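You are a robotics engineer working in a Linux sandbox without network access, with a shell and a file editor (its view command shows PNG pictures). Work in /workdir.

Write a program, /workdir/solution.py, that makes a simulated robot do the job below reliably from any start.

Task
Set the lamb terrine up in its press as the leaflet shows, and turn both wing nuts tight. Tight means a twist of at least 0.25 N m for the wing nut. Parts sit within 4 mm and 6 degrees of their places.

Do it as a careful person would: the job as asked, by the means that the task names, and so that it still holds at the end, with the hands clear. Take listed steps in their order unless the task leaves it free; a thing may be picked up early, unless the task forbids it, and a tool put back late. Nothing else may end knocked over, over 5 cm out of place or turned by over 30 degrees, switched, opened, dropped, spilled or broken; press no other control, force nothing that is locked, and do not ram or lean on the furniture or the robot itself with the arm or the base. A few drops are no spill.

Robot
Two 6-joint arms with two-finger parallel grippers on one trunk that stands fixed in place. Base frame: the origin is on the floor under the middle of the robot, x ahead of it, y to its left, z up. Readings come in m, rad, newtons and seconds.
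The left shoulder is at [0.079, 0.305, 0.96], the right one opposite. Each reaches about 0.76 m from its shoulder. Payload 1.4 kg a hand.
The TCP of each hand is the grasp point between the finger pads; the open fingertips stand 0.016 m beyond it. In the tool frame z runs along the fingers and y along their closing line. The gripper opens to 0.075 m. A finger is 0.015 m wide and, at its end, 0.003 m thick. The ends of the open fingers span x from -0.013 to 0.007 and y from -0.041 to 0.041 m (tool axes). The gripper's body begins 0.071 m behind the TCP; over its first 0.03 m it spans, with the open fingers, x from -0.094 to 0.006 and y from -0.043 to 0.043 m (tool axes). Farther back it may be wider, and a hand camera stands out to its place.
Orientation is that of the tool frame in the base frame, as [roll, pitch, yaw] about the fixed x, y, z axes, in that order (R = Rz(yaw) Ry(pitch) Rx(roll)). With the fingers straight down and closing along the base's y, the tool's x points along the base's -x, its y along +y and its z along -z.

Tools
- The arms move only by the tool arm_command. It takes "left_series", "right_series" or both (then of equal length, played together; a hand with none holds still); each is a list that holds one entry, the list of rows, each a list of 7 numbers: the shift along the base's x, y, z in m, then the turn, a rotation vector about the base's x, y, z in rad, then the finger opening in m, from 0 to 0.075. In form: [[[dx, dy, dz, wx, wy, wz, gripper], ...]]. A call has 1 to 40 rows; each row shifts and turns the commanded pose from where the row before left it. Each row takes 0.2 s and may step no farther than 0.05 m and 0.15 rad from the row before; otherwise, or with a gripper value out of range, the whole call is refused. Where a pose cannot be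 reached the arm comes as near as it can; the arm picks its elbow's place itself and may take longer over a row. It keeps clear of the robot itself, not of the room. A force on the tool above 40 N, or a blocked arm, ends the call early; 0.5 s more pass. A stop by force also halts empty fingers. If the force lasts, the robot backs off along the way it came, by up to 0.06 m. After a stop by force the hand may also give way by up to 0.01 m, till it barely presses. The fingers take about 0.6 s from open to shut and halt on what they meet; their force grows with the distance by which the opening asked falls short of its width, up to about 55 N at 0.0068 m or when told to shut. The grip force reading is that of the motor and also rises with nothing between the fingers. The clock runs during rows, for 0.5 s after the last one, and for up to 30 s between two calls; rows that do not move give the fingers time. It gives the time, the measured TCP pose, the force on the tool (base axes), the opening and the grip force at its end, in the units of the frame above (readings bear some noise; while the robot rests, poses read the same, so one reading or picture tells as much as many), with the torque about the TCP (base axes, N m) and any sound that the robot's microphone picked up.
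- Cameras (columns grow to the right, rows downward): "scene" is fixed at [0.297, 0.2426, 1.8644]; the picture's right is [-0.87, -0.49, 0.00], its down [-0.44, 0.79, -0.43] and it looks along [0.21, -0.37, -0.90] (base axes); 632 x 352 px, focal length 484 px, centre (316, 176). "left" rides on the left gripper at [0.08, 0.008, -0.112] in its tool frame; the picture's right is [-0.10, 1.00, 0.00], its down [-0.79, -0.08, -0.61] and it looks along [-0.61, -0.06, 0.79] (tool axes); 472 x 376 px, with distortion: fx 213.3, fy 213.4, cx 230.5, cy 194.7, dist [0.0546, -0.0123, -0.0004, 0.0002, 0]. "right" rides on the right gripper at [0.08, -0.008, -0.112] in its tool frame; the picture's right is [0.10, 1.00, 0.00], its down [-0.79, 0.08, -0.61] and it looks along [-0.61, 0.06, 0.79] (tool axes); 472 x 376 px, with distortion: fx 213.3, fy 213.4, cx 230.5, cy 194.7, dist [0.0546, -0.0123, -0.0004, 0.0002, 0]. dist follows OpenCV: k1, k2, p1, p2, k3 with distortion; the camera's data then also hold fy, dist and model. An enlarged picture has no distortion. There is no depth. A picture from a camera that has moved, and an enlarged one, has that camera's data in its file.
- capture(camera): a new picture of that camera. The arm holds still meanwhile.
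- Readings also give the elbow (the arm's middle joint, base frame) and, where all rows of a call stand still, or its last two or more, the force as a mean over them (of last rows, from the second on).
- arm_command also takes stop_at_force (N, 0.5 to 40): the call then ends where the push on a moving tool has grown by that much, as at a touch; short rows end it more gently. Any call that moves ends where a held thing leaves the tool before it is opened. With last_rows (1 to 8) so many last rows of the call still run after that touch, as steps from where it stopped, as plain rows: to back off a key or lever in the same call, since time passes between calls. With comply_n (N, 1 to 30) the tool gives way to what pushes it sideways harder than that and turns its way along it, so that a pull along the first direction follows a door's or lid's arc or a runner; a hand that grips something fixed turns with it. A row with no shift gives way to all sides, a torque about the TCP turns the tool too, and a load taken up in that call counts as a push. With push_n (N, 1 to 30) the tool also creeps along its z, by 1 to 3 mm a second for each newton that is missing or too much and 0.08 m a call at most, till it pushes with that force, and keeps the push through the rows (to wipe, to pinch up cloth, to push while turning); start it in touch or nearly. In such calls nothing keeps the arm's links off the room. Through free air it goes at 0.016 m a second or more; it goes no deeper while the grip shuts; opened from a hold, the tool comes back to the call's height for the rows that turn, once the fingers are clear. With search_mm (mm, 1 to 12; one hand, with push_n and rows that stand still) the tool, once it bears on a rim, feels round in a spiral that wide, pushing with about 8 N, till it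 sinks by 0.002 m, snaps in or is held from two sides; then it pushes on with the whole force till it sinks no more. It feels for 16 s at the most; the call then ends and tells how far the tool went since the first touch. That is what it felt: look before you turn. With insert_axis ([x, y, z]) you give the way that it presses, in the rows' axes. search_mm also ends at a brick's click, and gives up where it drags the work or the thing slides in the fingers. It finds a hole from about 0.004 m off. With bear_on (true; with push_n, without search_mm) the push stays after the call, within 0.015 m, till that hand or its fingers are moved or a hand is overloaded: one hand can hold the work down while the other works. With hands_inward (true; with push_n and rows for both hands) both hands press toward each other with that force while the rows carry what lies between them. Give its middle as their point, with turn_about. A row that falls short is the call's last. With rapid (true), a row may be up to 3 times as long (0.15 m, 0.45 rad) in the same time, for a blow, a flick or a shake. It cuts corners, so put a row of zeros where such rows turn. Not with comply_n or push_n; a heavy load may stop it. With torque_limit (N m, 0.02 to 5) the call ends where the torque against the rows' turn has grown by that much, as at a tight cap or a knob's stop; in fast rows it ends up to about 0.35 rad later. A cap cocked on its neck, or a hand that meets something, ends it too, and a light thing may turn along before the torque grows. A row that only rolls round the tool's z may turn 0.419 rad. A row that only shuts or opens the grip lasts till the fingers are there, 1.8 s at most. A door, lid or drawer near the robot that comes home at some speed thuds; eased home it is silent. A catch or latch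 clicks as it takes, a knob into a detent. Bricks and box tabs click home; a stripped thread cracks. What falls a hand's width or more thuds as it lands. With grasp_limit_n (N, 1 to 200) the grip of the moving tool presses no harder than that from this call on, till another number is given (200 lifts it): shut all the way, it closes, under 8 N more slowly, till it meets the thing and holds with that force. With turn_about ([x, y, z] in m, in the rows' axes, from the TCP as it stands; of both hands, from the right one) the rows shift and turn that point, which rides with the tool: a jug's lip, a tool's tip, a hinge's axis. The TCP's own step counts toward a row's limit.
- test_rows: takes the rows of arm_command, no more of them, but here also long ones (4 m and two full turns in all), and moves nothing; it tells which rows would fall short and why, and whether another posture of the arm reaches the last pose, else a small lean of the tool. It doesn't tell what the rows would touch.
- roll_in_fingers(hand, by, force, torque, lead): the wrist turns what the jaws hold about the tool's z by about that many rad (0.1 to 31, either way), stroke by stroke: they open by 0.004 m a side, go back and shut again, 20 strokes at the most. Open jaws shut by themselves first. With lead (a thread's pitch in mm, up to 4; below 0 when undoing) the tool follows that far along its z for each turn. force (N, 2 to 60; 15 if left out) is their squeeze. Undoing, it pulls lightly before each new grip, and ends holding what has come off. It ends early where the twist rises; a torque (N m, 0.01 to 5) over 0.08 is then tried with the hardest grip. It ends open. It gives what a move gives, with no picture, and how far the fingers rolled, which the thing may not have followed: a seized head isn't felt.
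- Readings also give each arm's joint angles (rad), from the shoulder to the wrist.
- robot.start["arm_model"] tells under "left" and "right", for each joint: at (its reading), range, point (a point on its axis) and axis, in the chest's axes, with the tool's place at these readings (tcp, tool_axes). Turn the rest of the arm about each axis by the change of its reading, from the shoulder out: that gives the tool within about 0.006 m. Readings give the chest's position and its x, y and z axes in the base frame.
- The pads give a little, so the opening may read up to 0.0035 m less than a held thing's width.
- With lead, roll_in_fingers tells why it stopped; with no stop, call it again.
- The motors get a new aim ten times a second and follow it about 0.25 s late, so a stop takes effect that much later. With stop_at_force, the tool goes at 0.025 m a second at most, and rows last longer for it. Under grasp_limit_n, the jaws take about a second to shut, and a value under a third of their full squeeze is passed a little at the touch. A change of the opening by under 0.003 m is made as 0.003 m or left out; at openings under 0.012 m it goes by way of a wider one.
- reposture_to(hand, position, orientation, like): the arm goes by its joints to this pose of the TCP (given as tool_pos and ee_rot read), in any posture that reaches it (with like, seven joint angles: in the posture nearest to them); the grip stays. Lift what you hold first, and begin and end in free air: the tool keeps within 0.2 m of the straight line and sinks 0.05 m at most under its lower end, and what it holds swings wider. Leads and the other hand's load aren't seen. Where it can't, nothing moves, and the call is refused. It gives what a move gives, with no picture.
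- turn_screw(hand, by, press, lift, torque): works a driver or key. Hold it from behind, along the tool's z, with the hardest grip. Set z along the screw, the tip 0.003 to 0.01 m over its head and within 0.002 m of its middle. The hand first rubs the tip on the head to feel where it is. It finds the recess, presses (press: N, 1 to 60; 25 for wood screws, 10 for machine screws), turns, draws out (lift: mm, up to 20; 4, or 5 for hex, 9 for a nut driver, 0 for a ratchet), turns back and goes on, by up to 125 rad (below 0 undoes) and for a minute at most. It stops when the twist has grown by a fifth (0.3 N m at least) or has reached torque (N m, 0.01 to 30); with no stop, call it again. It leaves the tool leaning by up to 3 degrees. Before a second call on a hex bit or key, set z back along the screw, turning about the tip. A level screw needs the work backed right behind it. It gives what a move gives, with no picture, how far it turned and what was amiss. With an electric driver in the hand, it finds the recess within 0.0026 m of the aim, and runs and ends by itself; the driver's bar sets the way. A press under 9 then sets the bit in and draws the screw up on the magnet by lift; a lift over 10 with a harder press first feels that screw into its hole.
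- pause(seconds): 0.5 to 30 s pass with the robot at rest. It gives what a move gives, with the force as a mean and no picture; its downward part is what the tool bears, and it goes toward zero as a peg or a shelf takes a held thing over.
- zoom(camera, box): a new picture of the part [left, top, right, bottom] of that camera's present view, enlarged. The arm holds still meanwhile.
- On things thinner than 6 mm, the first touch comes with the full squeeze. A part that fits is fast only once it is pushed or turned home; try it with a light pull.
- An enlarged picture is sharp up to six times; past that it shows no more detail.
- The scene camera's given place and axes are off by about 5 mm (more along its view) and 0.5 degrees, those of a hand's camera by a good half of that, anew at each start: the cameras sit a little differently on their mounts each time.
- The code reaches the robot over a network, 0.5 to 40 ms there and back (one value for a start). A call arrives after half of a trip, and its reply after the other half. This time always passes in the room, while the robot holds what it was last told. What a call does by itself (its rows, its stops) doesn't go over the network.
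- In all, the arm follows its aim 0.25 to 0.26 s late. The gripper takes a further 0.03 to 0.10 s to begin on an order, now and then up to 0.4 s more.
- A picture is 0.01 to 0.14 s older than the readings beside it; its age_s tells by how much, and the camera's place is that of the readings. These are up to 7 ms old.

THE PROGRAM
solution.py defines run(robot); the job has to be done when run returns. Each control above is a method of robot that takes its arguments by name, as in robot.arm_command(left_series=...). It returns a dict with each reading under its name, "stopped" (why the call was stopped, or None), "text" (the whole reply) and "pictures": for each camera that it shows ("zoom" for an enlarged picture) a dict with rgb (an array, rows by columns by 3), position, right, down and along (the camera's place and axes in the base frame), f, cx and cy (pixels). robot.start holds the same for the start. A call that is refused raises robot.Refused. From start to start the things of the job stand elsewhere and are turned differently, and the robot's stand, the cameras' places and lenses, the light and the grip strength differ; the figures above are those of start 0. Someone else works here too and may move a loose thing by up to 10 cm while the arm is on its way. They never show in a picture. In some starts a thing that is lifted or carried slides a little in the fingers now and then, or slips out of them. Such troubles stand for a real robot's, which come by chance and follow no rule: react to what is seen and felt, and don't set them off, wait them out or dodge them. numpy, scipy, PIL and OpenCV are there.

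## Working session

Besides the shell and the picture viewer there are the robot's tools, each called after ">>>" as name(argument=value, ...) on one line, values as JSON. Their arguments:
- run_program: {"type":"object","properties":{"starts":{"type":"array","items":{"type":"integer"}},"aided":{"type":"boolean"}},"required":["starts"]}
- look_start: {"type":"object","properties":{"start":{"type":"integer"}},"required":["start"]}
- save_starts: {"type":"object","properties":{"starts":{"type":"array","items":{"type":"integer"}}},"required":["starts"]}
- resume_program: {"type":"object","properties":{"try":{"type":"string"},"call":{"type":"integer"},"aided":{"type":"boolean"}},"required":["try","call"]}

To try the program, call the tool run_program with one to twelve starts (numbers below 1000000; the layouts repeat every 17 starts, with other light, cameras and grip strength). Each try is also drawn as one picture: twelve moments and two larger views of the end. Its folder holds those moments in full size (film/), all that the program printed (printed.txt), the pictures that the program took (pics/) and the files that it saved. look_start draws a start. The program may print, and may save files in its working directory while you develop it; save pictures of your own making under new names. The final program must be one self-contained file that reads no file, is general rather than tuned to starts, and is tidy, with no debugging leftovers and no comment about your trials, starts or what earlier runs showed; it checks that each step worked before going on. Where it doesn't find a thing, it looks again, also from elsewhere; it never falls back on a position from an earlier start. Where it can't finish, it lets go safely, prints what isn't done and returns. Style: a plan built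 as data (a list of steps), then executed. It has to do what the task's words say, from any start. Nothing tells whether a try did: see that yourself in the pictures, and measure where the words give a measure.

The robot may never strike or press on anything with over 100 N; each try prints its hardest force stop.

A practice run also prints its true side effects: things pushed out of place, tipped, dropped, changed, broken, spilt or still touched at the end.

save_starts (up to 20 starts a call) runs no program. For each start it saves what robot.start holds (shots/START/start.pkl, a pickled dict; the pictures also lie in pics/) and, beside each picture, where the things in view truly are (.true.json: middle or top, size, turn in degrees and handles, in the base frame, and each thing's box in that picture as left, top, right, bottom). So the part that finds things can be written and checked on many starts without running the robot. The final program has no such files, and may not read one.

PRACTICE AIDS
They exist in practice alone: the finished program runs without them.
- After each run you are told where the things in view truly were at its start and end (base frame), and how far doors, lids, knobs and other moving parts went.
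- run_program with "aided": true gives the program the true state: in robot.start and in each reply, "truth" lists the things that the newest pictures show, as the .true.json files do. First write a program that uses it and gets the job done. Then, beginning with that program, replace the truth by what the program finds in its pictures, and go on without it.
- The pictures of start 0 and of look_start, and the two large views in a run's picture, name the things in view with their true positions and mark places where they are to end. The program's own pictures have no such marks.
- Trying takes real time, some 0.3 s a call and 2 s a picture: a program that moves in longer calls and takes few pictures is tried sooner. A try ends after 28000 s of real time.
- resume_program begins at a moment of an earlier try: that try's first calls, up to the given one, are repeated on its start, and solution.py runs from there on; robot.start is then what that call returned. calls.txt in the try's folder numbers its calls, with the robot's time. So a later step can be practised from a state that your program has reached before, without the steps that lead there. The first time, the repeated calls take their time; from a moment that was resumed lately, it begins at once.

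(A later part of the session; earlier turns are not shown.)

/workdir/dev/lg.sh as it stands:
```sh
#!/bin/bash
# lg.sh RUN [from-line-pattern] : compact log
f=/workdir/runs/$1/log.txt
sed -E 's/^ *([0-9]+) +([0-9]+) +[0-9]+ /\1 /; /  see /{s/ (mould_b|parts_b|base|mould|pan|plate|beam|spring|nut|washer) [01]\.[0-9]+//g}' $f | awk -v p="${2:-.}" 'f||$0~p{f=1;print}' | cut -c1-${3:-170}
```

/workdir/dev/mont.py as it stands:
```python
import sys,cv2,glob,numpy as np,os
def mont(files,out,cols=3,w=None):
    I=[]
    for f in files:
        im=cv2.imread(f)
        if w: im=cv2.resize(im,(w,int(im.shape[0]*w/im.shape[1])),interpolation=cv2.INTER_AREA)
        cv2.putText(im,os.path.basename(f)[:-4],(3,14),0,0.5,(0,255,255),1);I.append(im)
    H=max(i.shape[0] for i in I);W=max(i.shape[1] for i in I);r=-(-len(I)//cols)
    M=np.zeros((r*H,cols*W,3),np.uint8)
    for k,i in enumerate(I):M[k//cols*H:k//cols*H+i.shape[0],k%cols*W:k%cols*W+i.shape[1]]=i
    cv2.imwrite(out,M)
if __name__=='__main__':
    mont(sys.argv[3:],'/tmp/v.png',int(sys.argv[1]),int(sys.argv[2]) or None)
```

```bash
cd /workdir/dev; cat f_belief.py
```

```text
# ---------------------------------------------------------------- what the robot believes

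# The support at which a view counts at all, shows a thing that is expected, finds one, and leaves no doubt.
SUPPORTED, SEEN, FOUND, SURE = 0.27, 0.38, 0.5, 0.7


class Belief:
    """One Gaussian estimate over the cameras' mounts, the arms' errors and the poses of all things.

    A member has a slot in the state. Its place(step) is its pose after a step of the state, its twists() the
    derivative of that pose, and its correct(step) takes the step for good."""

    def __init__(self):
        self.covariance = np.zeros((0, 0))
        self.members = []
        self.random = np.random.default_rng(0)

    def add(self, member, spread):
        member.belief, member.slot = self, slice(len(self.covariance), len(self.covariance) + len(spread))
        self.covariance = block_diag(self.covariance, np.diag(np.square(spread)))
        self.members.append(member)

    def rows(self, member, block):
        out = np.zeros((len(block), len(self.covariance)))
        out[:, member.slot] = block
        return out

    def correct(self, step):
        for member in self.members:
            member.correct(step)

    def loosen(self, columns):
        """Adds noise; each column is one independent cause of it."""
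        self.covariance += columns @ columns.T

    def redefine(self, member, rows):
        """The member's error becomes these rows times the state's error."""
        change = np.eye(len(self.covariance))
        change[member.slot] = rows
        self.covariance = change @ self.covariance @ change.T

    def tie(self, rows, misses, spread):
        """Takes in that the rows times the state's error are these misses, unless that is too unlikely."""
        weights = np.linalg.inv(rows @ self.covariance @ rows.T + np.diag(np.square(spread)))
        if misses @ weights @ misses < 20:
            gain = self.covariance @ rows.T @ weights
            self.covariance -= gain @ rows @ self.covariance
            self.correct(gain @ misses)

    def doubt(self, thing, eye):
        """The standard deviation of a thing's place as an eye sees it, in its worst direction."""
        rows = np.linalg.solve(twist_about(thing.centre()), thing.twists() - eye.twists())[:3]
        return np.sqrt(np.linalg.eigvalsh(rows @ self.covariance @ rows.T)[-1])

    def observe(self, view, eye, things, covers, wanted=()):
        """Fits the things to a view, leaving out those that it doesn't bear out. Returns each one's support."""
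        size = len(self.covariance)
        root = np.linalg.cholesky((self.covariance + self.covariance.T) / 2 + 1e-14 * np.eye(size))
        back = inverse(eye.place())
        things, supports = list(things), {}
        while things:
            slacks = [thing.slack(eye.place()[:3, 3]) for thing in things]
            twists = []
            for k, thing in enumerate(things):
                own = np.zeros((6, 6 * len(things)))
                own[:, 6 * k:6 * k + 6] = twist_about(thing.centre()) @ slacks[k]
                twists.append(twist_about(back[:3, 3], back[:3, :3]) @ np.c_[(thing.twists() - eye.twists()) @ root, own])

            def places(whitened):
                step, own_steps = root @ whitened[:size], map(np.dot, slacks, whitened[size:].reshape(-1, 6))
                camera = inverse(eye.place(step))
                return [camera @ nudged(t.place(step), own, t.centre(step)) for t, own in zip(things, own_steps)]

            whitened, information, contours = fit_edges(view, [t.shape for t in things], places, twists, covers, self.random)
            seen = {thing: thing.support(contour, place) for thing, contour, place in zip(things, contours, places(whitened))
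                    if len(contour.index) >= 8}
            supports.update(seen)
            doubtful = [thing for thing in seen if seen[thing] < SUPPORTED]
            if not doubtful:
                self.covariance = root @ np.linalg.inv(information)[:size, :size] @ root.T
                self.correct(root @ whitened[:size])
                break
            doubtful = [thing for thing in doubtful if thing not in wanted] or doubtful
            things = [thing for thing in seen if thing not in doubtful]
        return supports


class Thing:
    """A thing of the job. Its pose is kept in the base frame, or in the tool frame of the hand that holds it."""

    def __init__(self, name, kind, belief):
        self.name, self.kind, self.shape = name, kind, kind.shape
        self.pose = self.hand = self.grasp = self.seat = None
        # How well it showed when it was found; 1 once a hand's camera has borne it out.
        self.merit = 0.0
        belief.add(self, np.zeros(6))

    def own_pose(self, step):
        return self.pose if step is None else nudged(self.pose, step[self.slot], apply(self.pose, self.shape.middle))

    def place(self, step=None):
        return self.hand.place(step) @ self.own_pose(step) if self.hand else self.own_pose(step)

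    def centre(self, step=None):
        return apply(self.place(step), self.shape.middle)

    def own_twists(self):
        return twist_about(self.centre(), self.hand.place()[:3, :3] if self.hand else np.eye(3))

    def twists(self):
        return self.belief.rows(self, self.own_twists()) + (self.hand.twists() if self.hand else 0)

    def correct(self, step):
        if self.pose is not None:
            self.pose = self.own_pose(step)

    def loosen(self, spread, about=None):
        """Allows for a chance move: a shift, and a turn about the thing's middle or another of its points."""
        lever = ORIGIN if about is None else self.pose[:3, :3] @ (about - self.shape.middle)
        self.belief.loosen(self.belief.rows(self, (twist_about(lever) * spread).T).T)

    def set(self, place, spread, eye=None):
        """Forgets where the thing was: it is at this place, as seen by this eye."""
        self.hand, self.pose = None, place
        self.belief.redefine(self, np.linalg.solve(self.own_twists(), eye.twists()) if eye else 0)
        self.loosen(spread)

    def grip(self, hand, grasp):
        """The fingers have shut on the thing, and brought it midway between them and square to their pads."""
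        own = inverse(hand.place()) @ self.place()
        pinch, closing = apply(own, grasp.point), own[:3, :3] @ grasp.tool[:3, 1]
        self.pose = nudged(own, np.r_[-pinch * Y_AXIS, turn_vector(align(closing, Y_AXIS))], pinch)
        self.hand, self.grasp, hand.held = hand, grasp, self
        self.belief.redefine(self, 0)
        self.loosen(spread_of((1.5, 0.3, 1.5), 2.5 if self.kind.small else (2, 3, 1)), grasp.point)

    def hold(self):
        """The grasp as it is now."""
        return Grasp(inverse(self.pose), self.grasp.point, self.grasp.width, self.grasp.opening, 0.0)

    def hand_over(self, hand):
        """From now on the thing moves with this hand, or with none."""
        place, twists = self.place(), self.twists()
        self.hand, self.pose = hand, inverse(hand.place()) @ place if hand else place
        self.belief.redefine(self, np.linalg.solve(self.own_twists(), twists - (hand.twists() if hand else 0)))

    def slack(self, eye):
        """The ways in which the thing may seem off in one view alone, as no model of a shape is exact."""
        ray, axis = unit(self.centre() - eye), self.place()[:3, 2]
        across = unit(np.cross(ray, axis))
        return block_diag(*(np.c_[first, across, np.cross(first, across)] for first in (ray, axis))) * self.kind.slack

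    def support(self, contour, place):
        return self.kind.support(contour, place)


class Fingers:
    """A hand's own fingers, as something for its camera to see."""

    def __init__(self, hand):
        self.shape, self.place, self.twists = gripper_shape(round(hand.gap / MM, 1), False), hand.place, hand.twists

    def centre(self, step=None):
        return self.place(step)[:3, 3]

    def slack(self, eye):
        return np.diag(spread_of(0.15, 0.05))

    def support(self, contour, place):
        return contour.support()


class Camera:
    """A camera that is fixed in the room or rides on a hand, some way off its reported pose."""

    def __init__(self, name, picture, belief, hand=None):
        self.name, self.hand = name, hand
        self.lens = picture
        self.pose = self.mount = inverse(hand.read) @ camera_pose(picture) if hand else camera_pose(picture)
        self.cast = np.zeros(2)
        belief.add(self, spread_of(2.5, 0.35) if hand else spread_of(7, 0.5))

    def place(self, step=None):
        own = self.pose if step is None else nudged(self.pose, step[self.slot])
        return self.hand.place(step) @ own if self.hand else own

    def twists(self):
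        axes = self.hand.place()[:3, :3] if self.hand else np.eye(3)
        return self.belief.rows(self, twist_about(self.place()[:3, 3], axes)) + (self.hand.twists() if self.hand else 0)

    def correct(self, step):
        self.pose = nudged(self.pose, step[self.slot])

    def pixels(self, points):
        """Where the points lie in this camera's plain picture."""
        points = apply(inverse(self.place()), points)
        flat = np.clip(points[:, :2] / np.maximum(points[:, 2:], 0.02), -1.5, 1.5)
        first, second = (0, 0) if self.lens.get("dist") is None else self.lens["dist"][:2]
        square = np.sum(flat ** 2, 1, keepdims=True)
        return flat * (1 + first * square + second * square ** 2) * self.lens["f"] + [self.lens["cx"], self.lens["cy"]]

    def box(self, points):
        """The box to enlarge so as to show these points."""
        size = np.array(self.lens["rgb"].shape[1::-1])
        pixels = np.clip(self.pixels(points), 0, size)
        half = size / 2 * np.clip(np.max(np.ptp(pixels, axis=0) / size), 1 / 6, 1)
        middle = np.clip((pixels.min(0) + pixels.max(0)) / 2, half, size - half)
        return [int(round(edge)) for edge in np.r_[middle - half, middle + half]]
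```

```bash
cd /workdir/dev; ./lg.sh 021_start7 "start the first wing" 160 | grep -v "  settle" | head -50; echo =====; ./lg.sh 021_start12 "start the first wing" 160 | grep -v "  settle" | awk '/didn.t stay/{f=1} f' | head -60
```

```text
847 STEP start the first wing nut False
847   misfit nut 479.7
847   misfit nut 316.5
847 inspect nut
850   see 173 right f1279 z3.6 *nut 0.80(4 7 0|90/90)
851 take nut
851 route nut
851    -> right lean 40 w43 [397 -35 756 t140 y-103] to [419 -77 739 t0 y60]
854   see 174 right f1278 z3.2 *nut 0.78(4 7 0|90/90)
856   see 175 right f1281 z1.2 *nut 0.78(4 7 0|90/90)
860   see 176 right f1186 z0.9 *nut 0.70(4 7 0|90/90)
865   shut [41.6]
867   see 177 right f1086 z2.5 *nut 0.76(5 5 0|91/91)
867 set_down nut [419 -77 739 t0 y60]
870   see 178 right f1097 z0.6 *nut 0.89(5 13 6|8/9)
874   bear -0.1 dz [0.6]
874 let_go right
877   see 179 right f1278 z0.7 *nut 0.85(7 12 0|1/0)
877 take nut
877 route nut
877    -> left lean 20 w43 [414 -75 764 t160 y150] to [425 292 901 t0 y92]
882   see 180 left f1287 z2.2 *nut 0.28(8 10 -1|0/0)
884 PRINT start the first wing nut: the nut isn't where it was
884 STATE 12 call 884
884 STEP start the first wing nut 1
884 free left
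885 free right
898   see 181 scene f1583 z4.4
898   see 182 scene f1583 z1.8
898   misfit nut 479.8
898   misfit nut 372.2
898 inspect nut
901   see 183 right f1279 z1.4 *nut 0.81(8 10 -1|0/0)
902 take nut
902 route nut
902    -> left lean 20 w43 [415 -76 764 t160 y150] to [426 293 901 t0 y91]
906   see 184 left f1278 z1.3 *nut 0.28(8 10 -1|0/0)
908 PRINT start the first wing nut: the nut isn't where it was
908 STATE 13 call 908
908 STEP start the first wing nut 2
908 free left
909 free right
922   see 185 scene f1583 z1.5
922   see 186 scene f1583 z1.4
922   misfit nut 479.7
922   misfit nut 372.3
922 inspect nut
925   see 187 right f1279 z1.4 *nut 0.82(8 10 -1|0/0)
926 take nut
926 route nut
=====
788 PRINT start the first wing nut: the nut didn't stay on its post
788 STATE 10 call 788
788 STEP start the first wing nut 1
788 free left
789 free right
803   see 167 scene f1934 z5.8
803   see 168 scene f1934 z3.7
803   misfit nut 191.4
803   misfit nut 524.8
803 inspect nut
807   see 169 left f1217 z2.8 *nut 0.79(9 3 1|123/123)
808 take nut
808 route nut
808    -> left lean 7 w43 [513 221 749 t173 y148] to [291 -63 747 t90 y30]
811   see 170 left f1291 z1.0 *nut 0.82(9 3 1|123/123)
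813   see 171 left f1286 z2.4 *nut 0.84(10 3 1|123/123)
817   see 172 left f1261 z0.4 *nut 0.81(10 3 1|123/123)
822   shut [41.6]
824   see 173 left f1186 z0.6 *nut 0.84(10 4 1|123/123)
824 set_down nut [291 -63 747 t90 y30]
824 PRINT start the first wing nut: the nut can't be put down as it is held
824 STATE 11 call 824
824 STEP start the first wing nut 2
824 free left
825   shut [41.6]
825 put_aside nut
827   see 174 left f1074 z0.8 *nut 0.89(9 4 3|124/123)
830 free right
844   see 175 scene f1934 z3.2
844   see 176 scene f1934 z2.9
844   misfit nut 189.4
844   misfit nut 524.8
844 inspect nut
848   see 177 left f1188 z2.2 *nut 0.80(9 2 1|123/123)
849 take nut
849 route nut
849    -> left lean 8 w43 [511 219 749 t172 y147] to [291 -63 747 t90 y30]
852   see 178 left f1279 z1.1 *nut 0.84(9 2 1|123/123)
854   see 179 left f1284 z1.8 *nut 0.82(9 2 1|123/123)
857   see 180 left f1278 z1.7 *nut 0.83(9 2 1|122/123)
862   shut [41.8]
864   see 181 left f1187 z0.7 *nut 0.86(9 3 1|123/123)
864 set_down nut [291 -63 747 t90 y30]
864 PRINT start the first wing nut: the nut can't be put down as it is held
864 PRINT Not done: start the first wing nut; start the second wing nut; run the wing nuts down; turn both wing nuts tight
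864 free left
865   shut [41.8]
865 put_aside nut
867   see 182 left f1074 z0.7 *nut 0.91(8 4 4|124/123)
871 free right
872 STATE 99 call 872
```

```bash
cd /workdir/dev; ./lg.sh 021_start13 "put the first spring" 170 | grep -v "  settle" | head -100 | cut -c1-150
```

```text
487 STEP put the first spring on False
487   misfit spring 237.5
487   misfit spring 303.8
487 inspect spring
491   see 113 left f1278 z1.0 *spring 0.86(4 3 -1|0/0)
492 take spring
492 route spring
492    -> left lean 10 w18 [517 109 770 t170 y-97] to [371 297 868 t0 y90]
495   see 114 left f1276 z2.0 *spring 0.83(4 3 -0|0/0)
497   see 115 left f1276 z1.8 *spring 0.85(4 3 -0|0/0)
500   see 116 left f1293 z1.3 *spring 0.81(4 3 -0|0/0)
504   shut [17.7]
506   see 117 left f1216 z1.4 *spring 0.78(3 3 -1|1/1)
506 insert spring 1
509   see 118 left f353 z3.2 *base 0.57(1 1 -0|0/0)
510   see 119 left f1216 z2.9 *spring 0.77(-0 2 0|0/1)
512   see 120 left f1110 z2.0 *spring 0.78(-0 2 1|0/1)
515   see 121 left f1161 z2.4 *spring 0.77(-0 1 -0|0/1)
524   feel True 10 48.2(-0,0) 46.4(-0,1) 44.5(-0,-0) 43.3(-0,0) 43.3(1,0) 43.2(1,0) 43.2(0,0) 43.0(-1,1) 38.3(0,1) 35.0(0,0)
525   see 122 left f1246 z2.0 *spring 0.78(-0 2 -1|0/1)
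554   feel False 30 34.3(0,0) 27.8(-0,0) 21.4(-1,0) 15.3(-1,-0) 13.0(-1,-0) 12.8(-1,-0) 13.1(-0,-0) 13.1(-0,-0) 13.0(-0,-0) 13.0(-1,-0) 13.1(-1,-0) 13
555   bear -0.1 dz [0.17]
555 let_go left
558   see 123 left f1284 z2.7 *spring 0.60(-1 1 -14|0/0)
558   misfit spring 0.5
558 STATE 7 call 558
558 STEP put the second spring on False
558   misfit spring 151.1
558 inspect spring
561   see 124 left f1279 z1.1 *spring 0.66(4 3 0|88/70)
563   see 125 left f1279 z1.1 *spring 0.70(3 9 1|60/70)
563 take spring
563 route spring
563    -> left lean 40 w18 [511 47 754 t140 y102] to [371 77 867 t0 y90]
566   see 126 left f1276 z1.0 *spring 0.66(3 9 1|60/70)
568   see 127 left f1278 z1.1 *spring 0.59(3 9 1|61/70)
572   see 128 left f1276 z1.8 *spring 0.63(3 9 1|62/70)
577   shut [16.8]
579   see 129 left f1257 z2.5 *spring 0.82(2 12 -4|61/67)
579 insert spring -1
581   see 130 left f337 z2.6 *base 0.77(2 1 -1|0/0)
582   see 131 left f1276 z1.6 *spring 0.71(0 -7 7|1/128)
584   see 132 left f1261 z1.4 *spring 0.74(1 -7 7|1/128)
589   see 133 left f1279 z1.5 *spring 0.77(0 -7 6|1/129)
621   feel True 32 49.0(-0,-0) 47.5(-0,-0) 46.7(0,-1) 45.5(-1,-2) 44.6(-0,-4) 43.9(0,-3) 43.8(0,-2) 43.9(-0,-2) 43.9(-0,-2) 44.0(0,-2) 44.6(1,-1) 45.1
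622   see 134 left f1277 z1.8 *spring 0.77(1 -7 7|1/129)
689   feel False 68 37.5(-4,17) 33.4(-5,16) 28.9(-4,18) 23.8(-3,20) 19.8(-3,20) 15.4(-1,20) 11.1(-0,21) 8.7(0,21) 7.7(-1,22) 7.4(-0,21) 7.7(1,21) 7.3(
690   bear -0.1 dz [-2.38]
690 let_go left
691 TEXT ['heard: thud']
693   see 135 left f1281 z2.9 *spring 0.11(82 77 142|0/90)
696   see 136 left f1289 z2.5 *spring 0.50(4 1 2|90/90)
696   misfit spring 139.8
696 PRINT put the second spring on: the spring doesn't sit in its place
696 STATE 8 call 696
696 STEP put the second spring on 1
696 free left
698 free right
711   see 137 scene f1598 z6.9
711   see 138 scene f1598 z4.0
711   misfit spring 137.3
711 inspect spring
715   see 139 right f1279 z2.7 *spring 0.46(4 3 5|73/90)
717   see 140 right f1279 z0.3 *spring 0.55(2 2 1|90/90)
717 take spring
717 route spring
717    -> left lean 20 w18 [292 -4 749 t160 y96] to [372 77 867 t0 y90]
723   see 141 left f1246 z1.4 *spring 0.46(3 2 0|90/90)
725 route spring
725    -> left lean 21 w18 [291 -6 751 t159 y97] to [372 77 867 t0 y90]
728   see 142 left f1278 z0.7 *spring 0.48(3 2 0|90/90)
731   see 143 left f1160 z0.8 *spring 0.51(4 3 8|42/90)
731 route spring
731    -> left lean 32 w18 [291 13 758 t148 y90] to [372 77 867 t0 y90]
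734   see 144 left f1276 z1.9 *spring 0.61(4 3 8|44/90)
736   see 145 left f1278 z1.8 *spring 0.33(4 3 8|47/90)
741   see 146 left f1277 z2.2 *spring 0.34(4 3 8|51/90)
745   shut [16.8]
747   see 147 left f1168 z2.3 *spring 0.54(3 5 5|51/90)
747 insert spring -1
751   see 148 left f346 z2.4 *base 0.60(3 1 -1|0/0)
752   see 149 left f1187 z2.6 *spring 0.55(2 -1 8|3/141)
754   see 150 left f1105 z1.4 *spring 0.58(3 -2 8|0/139)
756   see 151 left f1097 z2.4 *spring 0.61(2 -3 8|2/139)
835   feel False 76 48.6(2,-2) 47.9(2,-3) 46.9(-0,-2) 46.7(-1,-2) 46.7(-1,-2) 46.6(-1,-2) 46.5(-1,-1) 46.8(-2,-2) 46.5(-2,-2) 43.5(2,-2) 42.2(3,-2) 42
836   see 152 left f1231 z4.6 *spring 0.63(3 -3 7|3/130)
838   see 153 left f1260 z2.3 *spring 0.67(4 -2 7|1/131)
843   see 154 left f1187 z1.2 *spring 0.59(4 -1 8|0/131)
886   feel False 43 50.0(-0,1) 49.2(0,0) 45.5(-0,-3) 44.1(-0,-4) 43.1(1,-4) 44.7(0,-3) 47.1(-0,-1) 48.7(0,1) 48.9(0,1) 49.2(-1,1) 52.6(-4,5) 55.5(-1,-
887   see 155 left f1246 z2.8 *spring 0.68(4 -5 8|2/131)
889   see 156 left f1110 z2.1 *spring 0.70(4 -5 8|3/131)
895   see 157 left f1216 z1.9 *spring 0.73(4 -3 8|1/131)
933   feel False 38 49.4(0,-1) 48.6(-0,-2) 47.7(-0,-2) 46.6(-0,-2) 45.2(1,-3) 45.2(1,-2) 45.2(1,-2) 45.2(1,-1) 45.2(1,-1) 45.3(1,-1) 45.3(1,-1) 45.4(1
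934   see 158 left f1246 z2.8 *spring 0.67(5 -4 9|2/131)
936   see 159 left f1110 z2.5 *spring 0.68(4 -5 9|2/131)
940   see 160 left f1216 z2.2 *spring 0.71(4 -4 9|1/132)
984   feel False 41 49.2(0,1) 48.9(0,1) 48.8(0,1) 47.6(0,-0) 45.3(-1,-5) 44.3(-1,-5) 44.8(-1,-4) 45.0(-1,-3) 45.2(-1,-3) 46.9(1,0) 47.3(2,3) 47.2(1,8)
985   see 161 left f1240 z2.4 *spring 0.68(5 -5 10|2/132)
985 PRINT put the second spring on: the spring doesn't go in
985 STATE 9 call 985
```

```bash
cd /workdir/dev; R=/workdir/runs/021_start13; python mont.py 4 470 $R/see123.jpg $R/see124.jpg $R/see125.jpg $R/see129.jpg $R/see131.jpg $R/see140.jpg $R/see142.jpg $R/see143.jpg $R/see147.jpg $R/see151.jpg /workdir/runs/021_start7/see180.jpg /workdir/runs/021_start7/see179.jpg; grep -n "def base_shape" -A22 c_parts.py
```

```text
43:def base_shape():
44-    shape = Shape(0.005)
45-    shape.box(ORIGIN, 0.26, 0.125, 0.003, 0.025, 0.003, 0.0018, foot=0.4)
46-    for foot in FEET:
47-        shape.block(foot, 0.008, 0.008, 0, 0.003)
48-    for sign in (1, -1):
49-        foot = X_AXIS * sign * POST
50-        shape.rod(foot, 0.004, 0.034, POST_TOP - 0.031)
51-        shape.rod(foot, 0.0038, POST_TOP - 0.029, POST_TOP - 0.001, spacing=0.002)
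52-        shape.ring(foot + UP * POST_TOP, 0.0039, 1, fillet=0.0012, kind=OUTLINE, count=24)
53-        shape.drum(foot, 0.004, 0.025, POST_TOP)
54-        shape.drum(foot, 0.0075, 0.025, 0.0305)
55-        for x, y in ((0.05, 0.0495), (0.05, -0.0495), (0.0925, 0.025), (0.0925, -0.025)):
56-            stud = np.array([sign * x, y, 0.0])
57-            shape.rod(stud, 0.0035, 0.025, 0.029, spacing=0.002)
58-            shape.ring(stud + UP * 0.025, 0.0035, -1, kind=OUTLINE, weight=0.6, count=8)
59-            shape.block(stud, 0.006, 0.006, 0.025, 0.031)
60-    return shape.finish()
61-
62-
63-def pan_shape():
64-    shape = Shape(0.004)
65-    shape.frame(UP * 0.016, 0.175, 0.089, 0.008, 1, 1, 0.0005)
```

View /tmp/v.png

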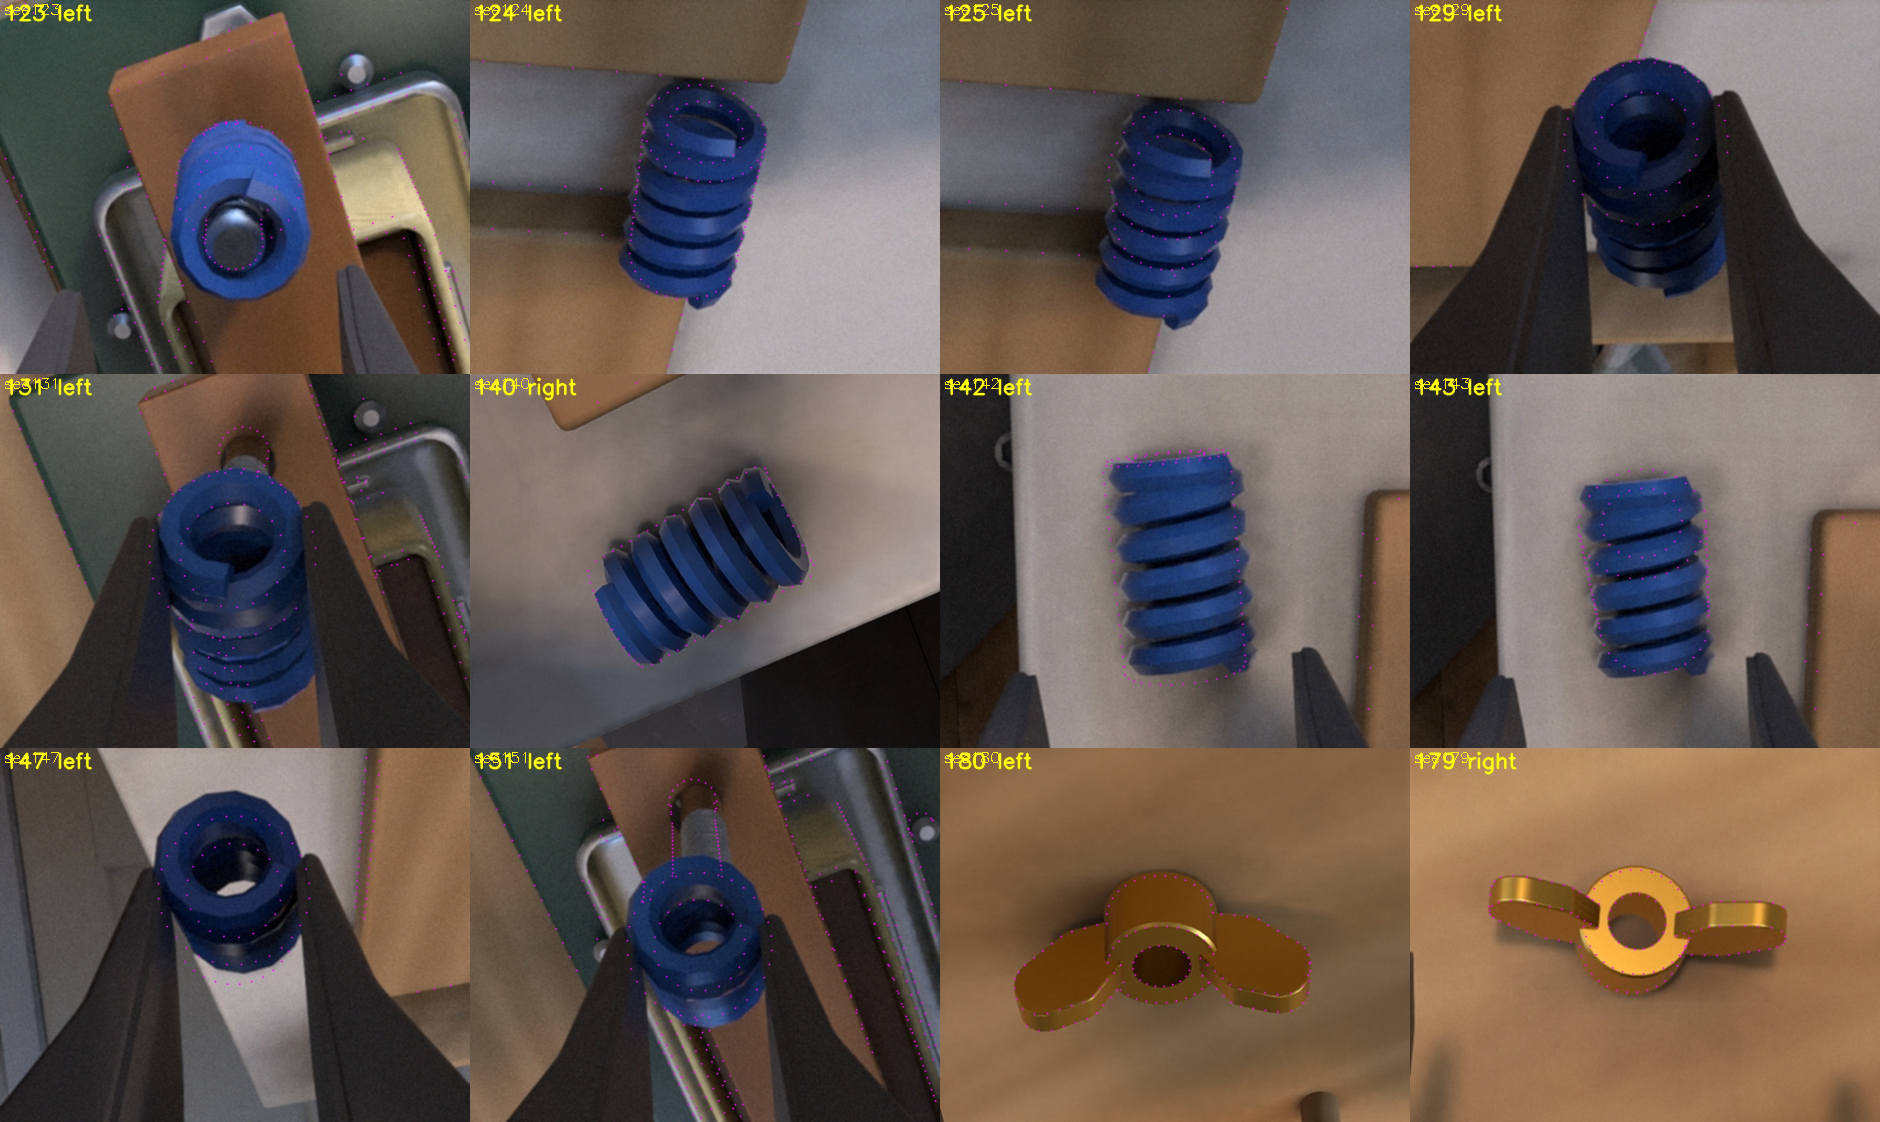

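```bash
cd /workdir/dev; cat d_view.py g_find.py; grep -n "BRASS\|BLUE" c_parts.py | head -3
```

```text
# ---------------------------------------------------------------- pictures

def camera_pose(picture):
    axes = np.array([picture["right"], picture["down"], picture["along"]]).T
    return pose(picture["position"], Rotation.from_matrix(axes).as_matrix())


def pinhole(picture):
    """The image without distortion, its focal length and its centre."""
    rgb, f = np.ascontiguousarray(picture["rgb"], np.uint8), picture["f"]
    centre = np.array([picture["cx"], picture["cy"]]) - 0.5
    if picture.get("dist") is not None:
        lens = np.array([[f, 0, centre[0]], [0, picture.get("fy", f), centre[1]], [0, 0, 1]])
        f *= 1.07
        ideal = np.array([[f, 0, centre[0]], [0, f, centre[1]], [0, 0, 1]])
        rgb = cv2.undistort(rgb, lens, np.array(picture["dist"], float), None, ideal)
    return rgb, f, centre


def mosaic(wide, tiles, scale):
    """One large image from enlarged parts of a wide picture, each brought to that picture's exposure."""
    rgb, f, centre = pinhole(wide)
    rgb, f, centre = cv2.resize(rgb, None, fx=scale, fy=scale), f * scale, (centre + 0.5) * scale - 0.5
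    for tile, tile_f, tile_centre in map(pinhole, tiles):
        ratio = f / tile_f
        warp = np.c_[np.eye(2) * ratio, centre - ratio * tile_centre]
        shown = cv2.warpAffine(np.ones(tile.shape[:2], np.uint8), warp, rgb.shape[1::-1], flags=cv2.INTER_NEAREST) > 0
        tile = cv2.warpAffine(tile, warp, rgb.shape[1::-1], borderMode=cv2.BORDER_REPLICATE)[shown]
        rgb[shown] = np.clip(tile * (rgb[shown].mean(0) / tile.mean(0)), 0, 255)
    return rgb, f, centre


class View:
    """A pinhole image, with the maps of its edges and colours."""
    DIRECTIONS = 8

    def __init__(self, rgb, f, centre, cast=0.0):
        self.rgb, self.f, self.centre, self.cast = rgb, f, centre, cast
        self.height, self.width = rgb.shape[:2]
        log = np.log(cv2.GaussianBlur(rgb.astype(np.float32), (0, 0), 0.8) + 14)
        red, green, blue = cv2.split(log)
        self.tone = cv2.merge([log.mean(2), 2.4 * (red - green), 2.0 * (blue - green)])
        self.hue = cv2.merge([red - green, blue - green]) - np.float32(cast)
        self.colours, self.responses = {}, {}

    def part(self, points, scale=1.0):
        """The part of the image round these points of the camera's frame."""
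        pixels = self.project(points[points[:, 2] > 0.02])
        left, top = np.clip(pixels.min(0) - 8, 0, [self.width - 16, self.height - 16]).astype(int)
        right, bottom = np.clip(pixels.max(0) + 8, [left + 16, top + 16], [self.width, self.height]).astype(int)
        rgb = cv2.resize(self.rgb[top:bottom, left:right], None, fx=scale, fy=scale, interpolation=cv2.INTER_AREA)
        return View(rgb, self.f * scale, (self.centre - [left, top] + 0.5) * scale - 0.5, self.cast)

    def white(self):
        """The hue of the bright, nearly grey parts of the image."""
        bright = self.tone[..., 0] > np.median(self.tone[..., 0])
        hues, white = self.hue[bright & (self.rgb.max(2) < 250)], np.zeros(2)
        for reach in (0.25, 0.15, 0.1):
            near = np.linalg.norm(hues - white, axis=1) < reach
            white = np.median(hues[near], 0) if near.sum() > 200 else white
        return white + self.cast

    def likeness(self, pixels, colour):
        """How much the pixels are of a colour (0 to 1)."""
        if colour not in self.colours:
            middle, width, glare = map(np.float32, colour)
            offset, drift = (self.hue - middle) / width, GLARE * glare / width
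            offset -= np.clip(offset @ drift / (drift @ drift), 0, 1)[..., None] * drift
            self.colours[colour] = np.pad(np.exp(-0.5 * np.sum(offset ** 2, -1) ** 2)[1:-1, 1:-1], 1)
        return self.at(self.colours[colour], pixels)

    def at(self, image, pixels, *layer):
        column = np.clip(pixels[..., 0] + 0.5, 0, self.width - 1).astype(int)
        row = np.clip(pixels[..., 1] + 0.5, 0, self.height - 1).astype(int)
        return image[(*layer, row, column)]

    def project(self, points):
        return points[..., :2] / np.maximum(points[..., 2:], 1e-3) * self.f + self.centre

    def inside(self, pixels, border=3):
        return ((pixels >= border) & (pixels <= [self.width - 1 - border, self.height - 1 - border])).all(-1)

    def response(self, level):
        """For each direction, how much there is an edge across it within about 2**level pixels."""
        if level not in self.responses:
            smooth = cv2.GaussianBlur(self.tone, (0, 0), 0.8 + 0.25 * level)
            dx, dy = (cv2.Sobel(smooth, cv2.CV_32F, *order, scale=1 / 8) for order in ((1, 0), (0, 1)))
            xx, xy, yy = ((a * b).sum(2) for a, b in ((dx, dx), (dx, dy), (dy, dy)))
            total = xx + yy + 1e-9
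            strength = total / (total + 0.02 ** 2) * (0.6 + 0.4 * total / (total + 0.08 ** 2))
            maps = []
            reach = 2 ** level
            disc = cv2.getStructuringElement(cv2.MORPH_RECT, (reach | 1, reach | 1))
            for angle in np.arange(self.DIRECTIONS) * np.pi / self.DIRECTIONS:
                c, s = np.float32(np.cos(angle)), np.float32(np.sin(angle))
                share = (c * c * xx + 2 * c * s * xy + s * s * yy) / total
                maps.append(cv2.GaussianBlur(cv2.dilate(strength * share ** 4, disc), (0, 0), 0.5 * reach))
            self.responses[level] = np.array(maps)
        return self.responses[level]

    def edge_support(self, pixels, normals, level):
        direction = np.round(np.arctan2(normals[..., 1], normals[..., 0]) / np.pi * self.DIRECTIONS).astype(int)
        return self.at(self.response(level), pixels, direction % self.DIRECTIONS)

    def nearest_edges(self, pixels, normals, spread):
        """The offset along each normal to the likeliest edge, and how clear that edge is (0 to 1)."""
        reach = int(2.5 * spread + 3)
        steps = np.arange(-reach, reach + 1)
        sides = np.arange(-1, 2)[:, None, None] * 1.8 * normals[:, ::-1] * [1, -1]
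        at = np.float32((pixels + sides)[:, :, None] + normals[:, None] * steps[:, None])
        left, centre, right = (cv2.remap(self.tone, side, None, cv2.INTER_LINEAR, borderMode=cv2.BORDER_REPLICATE) for side in at)
        profile = (left + centre + right) / 3
        # The slope is taken on linear brightness so that blur does not draw an edge toward its dark side.
        light = np.exp(profile[..., 0])
        slope = np.linalg.norm(profile[:, 2:] - profile[:, :-2], axis=2) / 2
        lit = slope * light[:, 1:-1]
        before, middle, after = lit[:, :-2], lit[:, 1:-1], lit[:, 2:]
        offset = steps[2:-2] + np.clip(0.5 * (before - after) / np.minimum(before - 2 * middle + after, -1e-9), -0.5, 0.5)
        slope, askew = slope[:, 1:-1], np.linalg.norm(right - left, axis=2)[:, 2:-2] / 3.6
        clear = ((middle >= before) & (middle > after)) * slope ** 3 / (slope ** 3 + np.hypot(0.02, 1.3 * askew) ** 3)
        best = np.arange(len(pixels)), (clear * np.sqrt(middle) * np.exp(-0.5 * (offset / spread) ** 2)).argmax(1)
        return offset[best], clear[best]


class Contour:
    """The visible edge samples of one shape in one view."""

    def __init__(self, view, shape, place, covers, most=350):
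        eye = inverse(place)[:3, 3]
        index, local, outline = shape.edges(eye)
        points = apply(place, local)
        keep = np.flatnonzero(view.inside(view.project(points)) & (points[:, 2] > 0.02))
        for other, other_place, grow in covers:
            if len(keep):
                back = inverse(other_place)
                keep = keep[~other.covers(apply(back, points[keep]), back[:3, 3], grow)]
        if len(keep) > most:
            keep = keep[np.linspace(0, len(keep) - 1, most).astype(int)]
        self.view, self.index, self.local = view, index[keep], local[keep]
        self.tangent = shape.tangent[self.index]
        self.weight = shape.weight[self.index] * np.where(outline[keep], 1.0, 0.6)
        self.move(place)

    def move(self, place):
        self.points = apply(place, self.local)
        self.pixels = self.view.project(self.points)
        heading = self.view.project(self.points + self.tangent @ place[:3, :3].T * 1e-4) - self.pixels
        self.normals = unit(heading[:, ::-1] * [1, -1])
        self.scale = self.view.f / np.maximum(self.points[:, 2], 0.02)

    def gradient(self, direction):
        """How each pixel moves along the given image direction for a twist about the camera."""
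        direction = np.broadcast_to(direction, self.pixels.shape)
        flat = self.points[:, :2] / self.points[:, 2:]
        pull = np.c_[direction, -np.sum(direction * flat, 1)] * self.scale[:, None]
        return np.c_[pull, np.cross(self.points, pull)]

    def support(self):
        """The share of the samples that lie on an edge of the picture; those count most that fix its weakest direction."""
        if len(self.index) < 6:
            return 0.0
        tolerance = 0.8 + 0.4 * MM * np.median(self.scale)
        offset, clear = self.view.nearest_edges(self.pixels, self.normals, tolerance)
        weight = self.weight / self.weight.sum()
        borne = weight * clear * np.exp(-0.5 * (offset / tolerance) ** 2)
        lever = np.sum((self.pixels - self.pixels.mean(0)) * self.normals[:, ::-1] * [1, -1], 1)
        motion = np.c_[self.normals, lever / np.linalg.norm(self.pixels.std(0) + 1e-6)]
        shown, expected = (motion.T * share @ motion + 0.02 * share.sum() * np.eye(3) for share in (borne, weight))
        return 0.4 * borne.sum() + 0.6 * np.linalg.eigvals(np.linalg.solve(expected, shown)).real.min()


def coarse_fit(view, contours, twists, random):
    """Searches the whole prior, in whitened coordinates, for the step that lays the contours on edges."""
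    motion = np.concatenate([np.stack([c.gradient(d) @ t for d in np.eye(2)], 1) for c, t in zip(contours, twists)])
    pixels, normals = (np.concatenate([getattr(c, key) for c in contours]) for key in ("pixels", "normals"))
    weight = np.concatenate([c.weight * np.sqrt(60 / max(len(c.weight), 15)) for c in contours])
    keep = random.permutation(len(pixels))[:260]
    motion, pixels, normals, weight = motion[keep], pixels[keep], normals[keep], weight[keep]
    _, gains, modes = np.linalg.svd(motion.reshape(-1, motion.shape[2]) / np.sqrt(len(keep)), full_matrices=False)
    modes = modes[:12][gains[:12] > 0.7]
    if not len(modes):
        return np.zeros(motion.shape[2])
    gains, motion = gains[:len(modes)], (motion @ modes.T).astype(np.float32)

    def merit(steps, level):
        moved = pixels + np.moveaxis(motion @ steps.T.astype(np.float32), 2, 0)
        return 70 * view.edge_support(moved, normals, level) @ weight / weight.sum() - 0.5 * np.sum(steps ** 2, 1)

    top = int(np.clip(np.log2(gains[0] / 1.5), 0, 4))
    steps = random.normal(0, 1.15, (2500, len(modes)))
    steps[0] = 0
    steps = steps[np.argsort(-merit(steps, top))[:60]]
    for level in np.repeat(np.arange(top, -1, -1), 2):
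        spread = np.minimum(0.7, 0.55 * 2 ** level / gains)
        trials = steps[:, None] + random.normal(0, 1, (len(steps), 900 // len(steps), len(modes))) * spread
        trials[:, 0] = steps
        merits = merit(trials.reshape(-1, len(modes)), level).reshape(len(steps), -1)
        steps = trials[np.arange(len(steps)), merits.argmax(1)][np.argsort(-merits.max(1))[:max(6, len(steps) * 3 // 5)]]
    return steps[0] @ modes


def edge_equations(contour, twist, spread):
    """The weighted normal equations that draw a contour onto its nearest edges."""
    noise = np.hypot(0.5, 0.25 * MM * contour.scale)
    width = max(spread, 1.2 * np.median(noise))
    offset, clear = contour.view.nearest_edges(contour.pixels, contour.normals, width)
    weight = contour.weight * clear / (1 + (offset / (0.7 * width)) ** 2) ** 2 / noise ** 2
    weight /= max(1.0, len(offset) / 40)
    rows = contour.gradient(contour.normals)
    return twist.T @ (rows.T * weight @ rows) @ twist, twist.T @ (rows.T @ (weight * offset))


def fit_edges(view, shapes, places, twists, covers, random):
    """Finds the step, in whitened coordinates, that lays the shapes on the view's edges.

    places(step) gives their poses in the camera's frame and twists their derivatives. Returns the step, its
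    information matrix and the contours."""
    def trace(step):
        placed = list(zip(shapes, places(step)))
        return [Contour(view, shape, place, covers + [(*other, -0.3 * MM) for other in placed[:k] + placed[k + 1:]])
                for k, (shape, place) in enumerate(placed)]

    size = twists[0].shape[1]
    step, information = np.zeros(size), np.eye(size)
    contours = trace(step)
    shown = [k for k, contour in enumerate(contours) if len(contour.index) >= 8]
    if not shown:
        return step, information, contours
    step = coarse_fit(view, [contours[k] for k in shown], [twists[k] for k in shown], random)
    for count, spread in enumerate((4, 3, 2, 2, 1.5, 1, 1)):
        if count in (0, 3):
            contours = trace(step)
        information, pull = np.eye(size), -step
        for contour, place, twist in zip(contours, places(step), twists):
            contour.move(place)
            if len(contour.index) >= 8:
                matrix, vector = edge_equations(contour, twist, spread)
                information, pull = information + matrix, pull + vector
        step = step + np.linalg.solve(information, pull)
    for contour, place in zip(contours, places(step)):
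        contour.move(place)
    return step, information, contours


# ---------------------------------------------------------------- finding things

def ground(solids, points):
    """The height of the table, or of what lies on it, at these points."""
    return np.max([np.full(len(points), TABLE)] + [shape.top(place, points) for shape, place in solids], axis=0)


def lowered(shape, place, solids):
    """The place moved up or down until the shape rests on the solids."""
    points = apply(place, shape.skin)
    return shifted(place, UP * np.max(ground(solids, points) - points[:, 2]))


def steadiness(shape, place, solids):
    """How far the shape's middle lies inside the points on which it rests."""
    points = apply(place, shape.skin)
    feet = points[points[:, 2] - ground(solids, points) < 0.8 * MM, :2]
    if len(feet) < 3:
        return -1.0
    return cv2.pointPolygonTest(cv2.convexHull(np.float32(feet / MM)), apply(place, shape.middle)[:2] / MM, True) * MM


def lies(kind, rests, step, yaws=None):
    """The ways in which a thing may lie, each with its middle over the origin and its foot at height zero."""
    for rest in rests:
        upright = rest[2, 2] > 0.99
        period = 2 * np.pi / len(kind.symmetries[kind.symmetries[:, 2, 2] > 0]) if upright else 2 * np.pi
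        for yaw in np.arange(0, period, step) if yaws is None else yaws:
            posture = turned(UP * yaw) @ rest
            middle, foot = apply(posture, kind.shape.middle), apply(posture, kind.shape.hull)[:, 2].min()
            yield shifted(posture, [-middle[0], -middle[1], -foot])


def guesses(kind, view, camera, area, solids, yaws, count):
    """The likeliest places of a thing in a view, from its colour and a coarse match of its edges."""
    step = 0.003 if kind.small else 0.007
    (left, near), (right, far) = area
    spots = np.stack(np.meshgrid(np.arange(left, right, step), np.arange(near, far, step), 0.0), -1).reshape(-1, 3)
    spots[:, 2] = ground(solids, spots)
    back = inverse(camera)
    middle = apply(back, spots.mean(0))
    scale = min(1.0, 3.0 / step * np.linalg.norm(middle) / view.f)
    view = view.part(apply(back, np.r_[spots[::37], spots[::37] + UP * 0.07]), scale)
    seen = apply(back, spots).astype(np.float32)
    paint = kind.paint[:: max(1, len(kind.paint) // 6) | 1]
    found = []
    for posture in lies(kind, kind.rests, min(0.26, 0.02 / kind.shape.size), yaws):
        def pixels(points, index):
            return view.project(seen[index, None] + (apply(posture, points) @ back[:3, :3].T).astype(np.float32))

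        index = np.flatnonzero(view.likeness(pixels(paint, slice(None)), kind.colour).mean(1) > 0.3)
        if not len(index):
            continue
        eye = apply(inverse(shifted(posture, np.median(spots[index], 0))), camera[:3, 3])
        samples, points, outline = kind.shape.edges(eye)
        keep = np.linspace(0, len(samples) - 1, 70).astype(int)
        at = pixels(points[keep], index)
        normals = (pixels(points[keep] + kind.shape.tangent[samples[keep]] * MM, index) - at)[..., ::-1] * [1, -1]
        weight = kind.shape.weight[samples[keep]] * np.where(outline[keep], 1.0, 0.6)
        score = view.edge_support(at, normals, 1) @ weight / weight.sum()
        score *= 0.3 + view.likeness(pixels(kind.paint, index), kind.colour).mean(1)
        for _ in range(count):
            best = score.argmax()
            found.append((score[best], shifted(posture, spots[index[best]])))
            score[np.linalg.norm(spots[index] - spots[index[best]], axis=1) < 0.25 * kind.shape.size] = 0
    found.sort(key=lambda guess: -guess[0])
    kept = []
    for score, place in found:
        if len(kept) < count and score > 0.55 * found[0][0] and all(apart(kind, place, other) > 1.6 * step for other in kept):
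            kept.append(place)
    return kept


def apart(kind, a, b):
    """How far a thing's corners lie apart at two places, given its symmetry."""
    return np.linalg.norm(apply(a @ kind.symmetries, kind.shape.hull) - apply(b, kind.shape.hull), axis=2).mean(1).min()


def refine(kind, view, camera, place, spread, solids, random):
    """The place drawn onto the view's edges, and its support there."""
    back, centre = inverse(camera), apply(place, kind.shape.middle)
    view = view.part(apply(back, centre + (apply(place, kind.shape.hull) - centre) * (1.2 + 0.03 / kind.shape.size)))
    twists = twist_about(apply(back, centre), back[:3, :3]) * spread
    covers = [(shape, back @ other, -0.001) for shape, other in solids if shape.high[2] > 0.027]
    step, _, (contour,) = fit_edges(view, [kind.shape], lambda z: [back @ nudged(place, z * spread, centre)], [twists],
                                    covers, random)
    place = nudged(place, step * spread, centre)
    return place, kind.support(contour, back @ place) * min(1.0, len(contour.index) / 40) - 0.004 * step @ step


def find(kind, view, camera, area, floors, solids, taken, random, yaws=None):
    """The best place of a thing of this kind in the area, away from the places that are taken, and its support."""
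    best = None, 0.0
    spread = spread_of((3, 3, 1.5), 12) if kind.small else spread_of((5, 5, 2), (2.5, 2.5, 3))
    for place in guesses(kind, view, camera, area, floors, yaws, (10 if kind.small else 5) * (1 + len(taken))):
        centre = apply(place, kind.shape.middle)
        if all(np.linalg.norm((centre - apply(other, kind.shape.middle))[:2]) > min(0.2, 0.33 * kind.shape.size)
               for other in taken):
            best = max(best, refine(kind, view, camera, place, spread, solids, random), key=lambda fit: fit[1])
    return best


13:BLUE = (-0.42, 0.55), (0.4, 0.35), 0.01
14:BRASS = (0.22, -0.75), (0.17, 0.22), 0.42
239:        "spring": Kind(tube_shape(0.0088, 0.0055, 0.03, 0.0005), BLUE, (row(5, 2), row(5, 2), [5, 15, 25]), 24, True,
```

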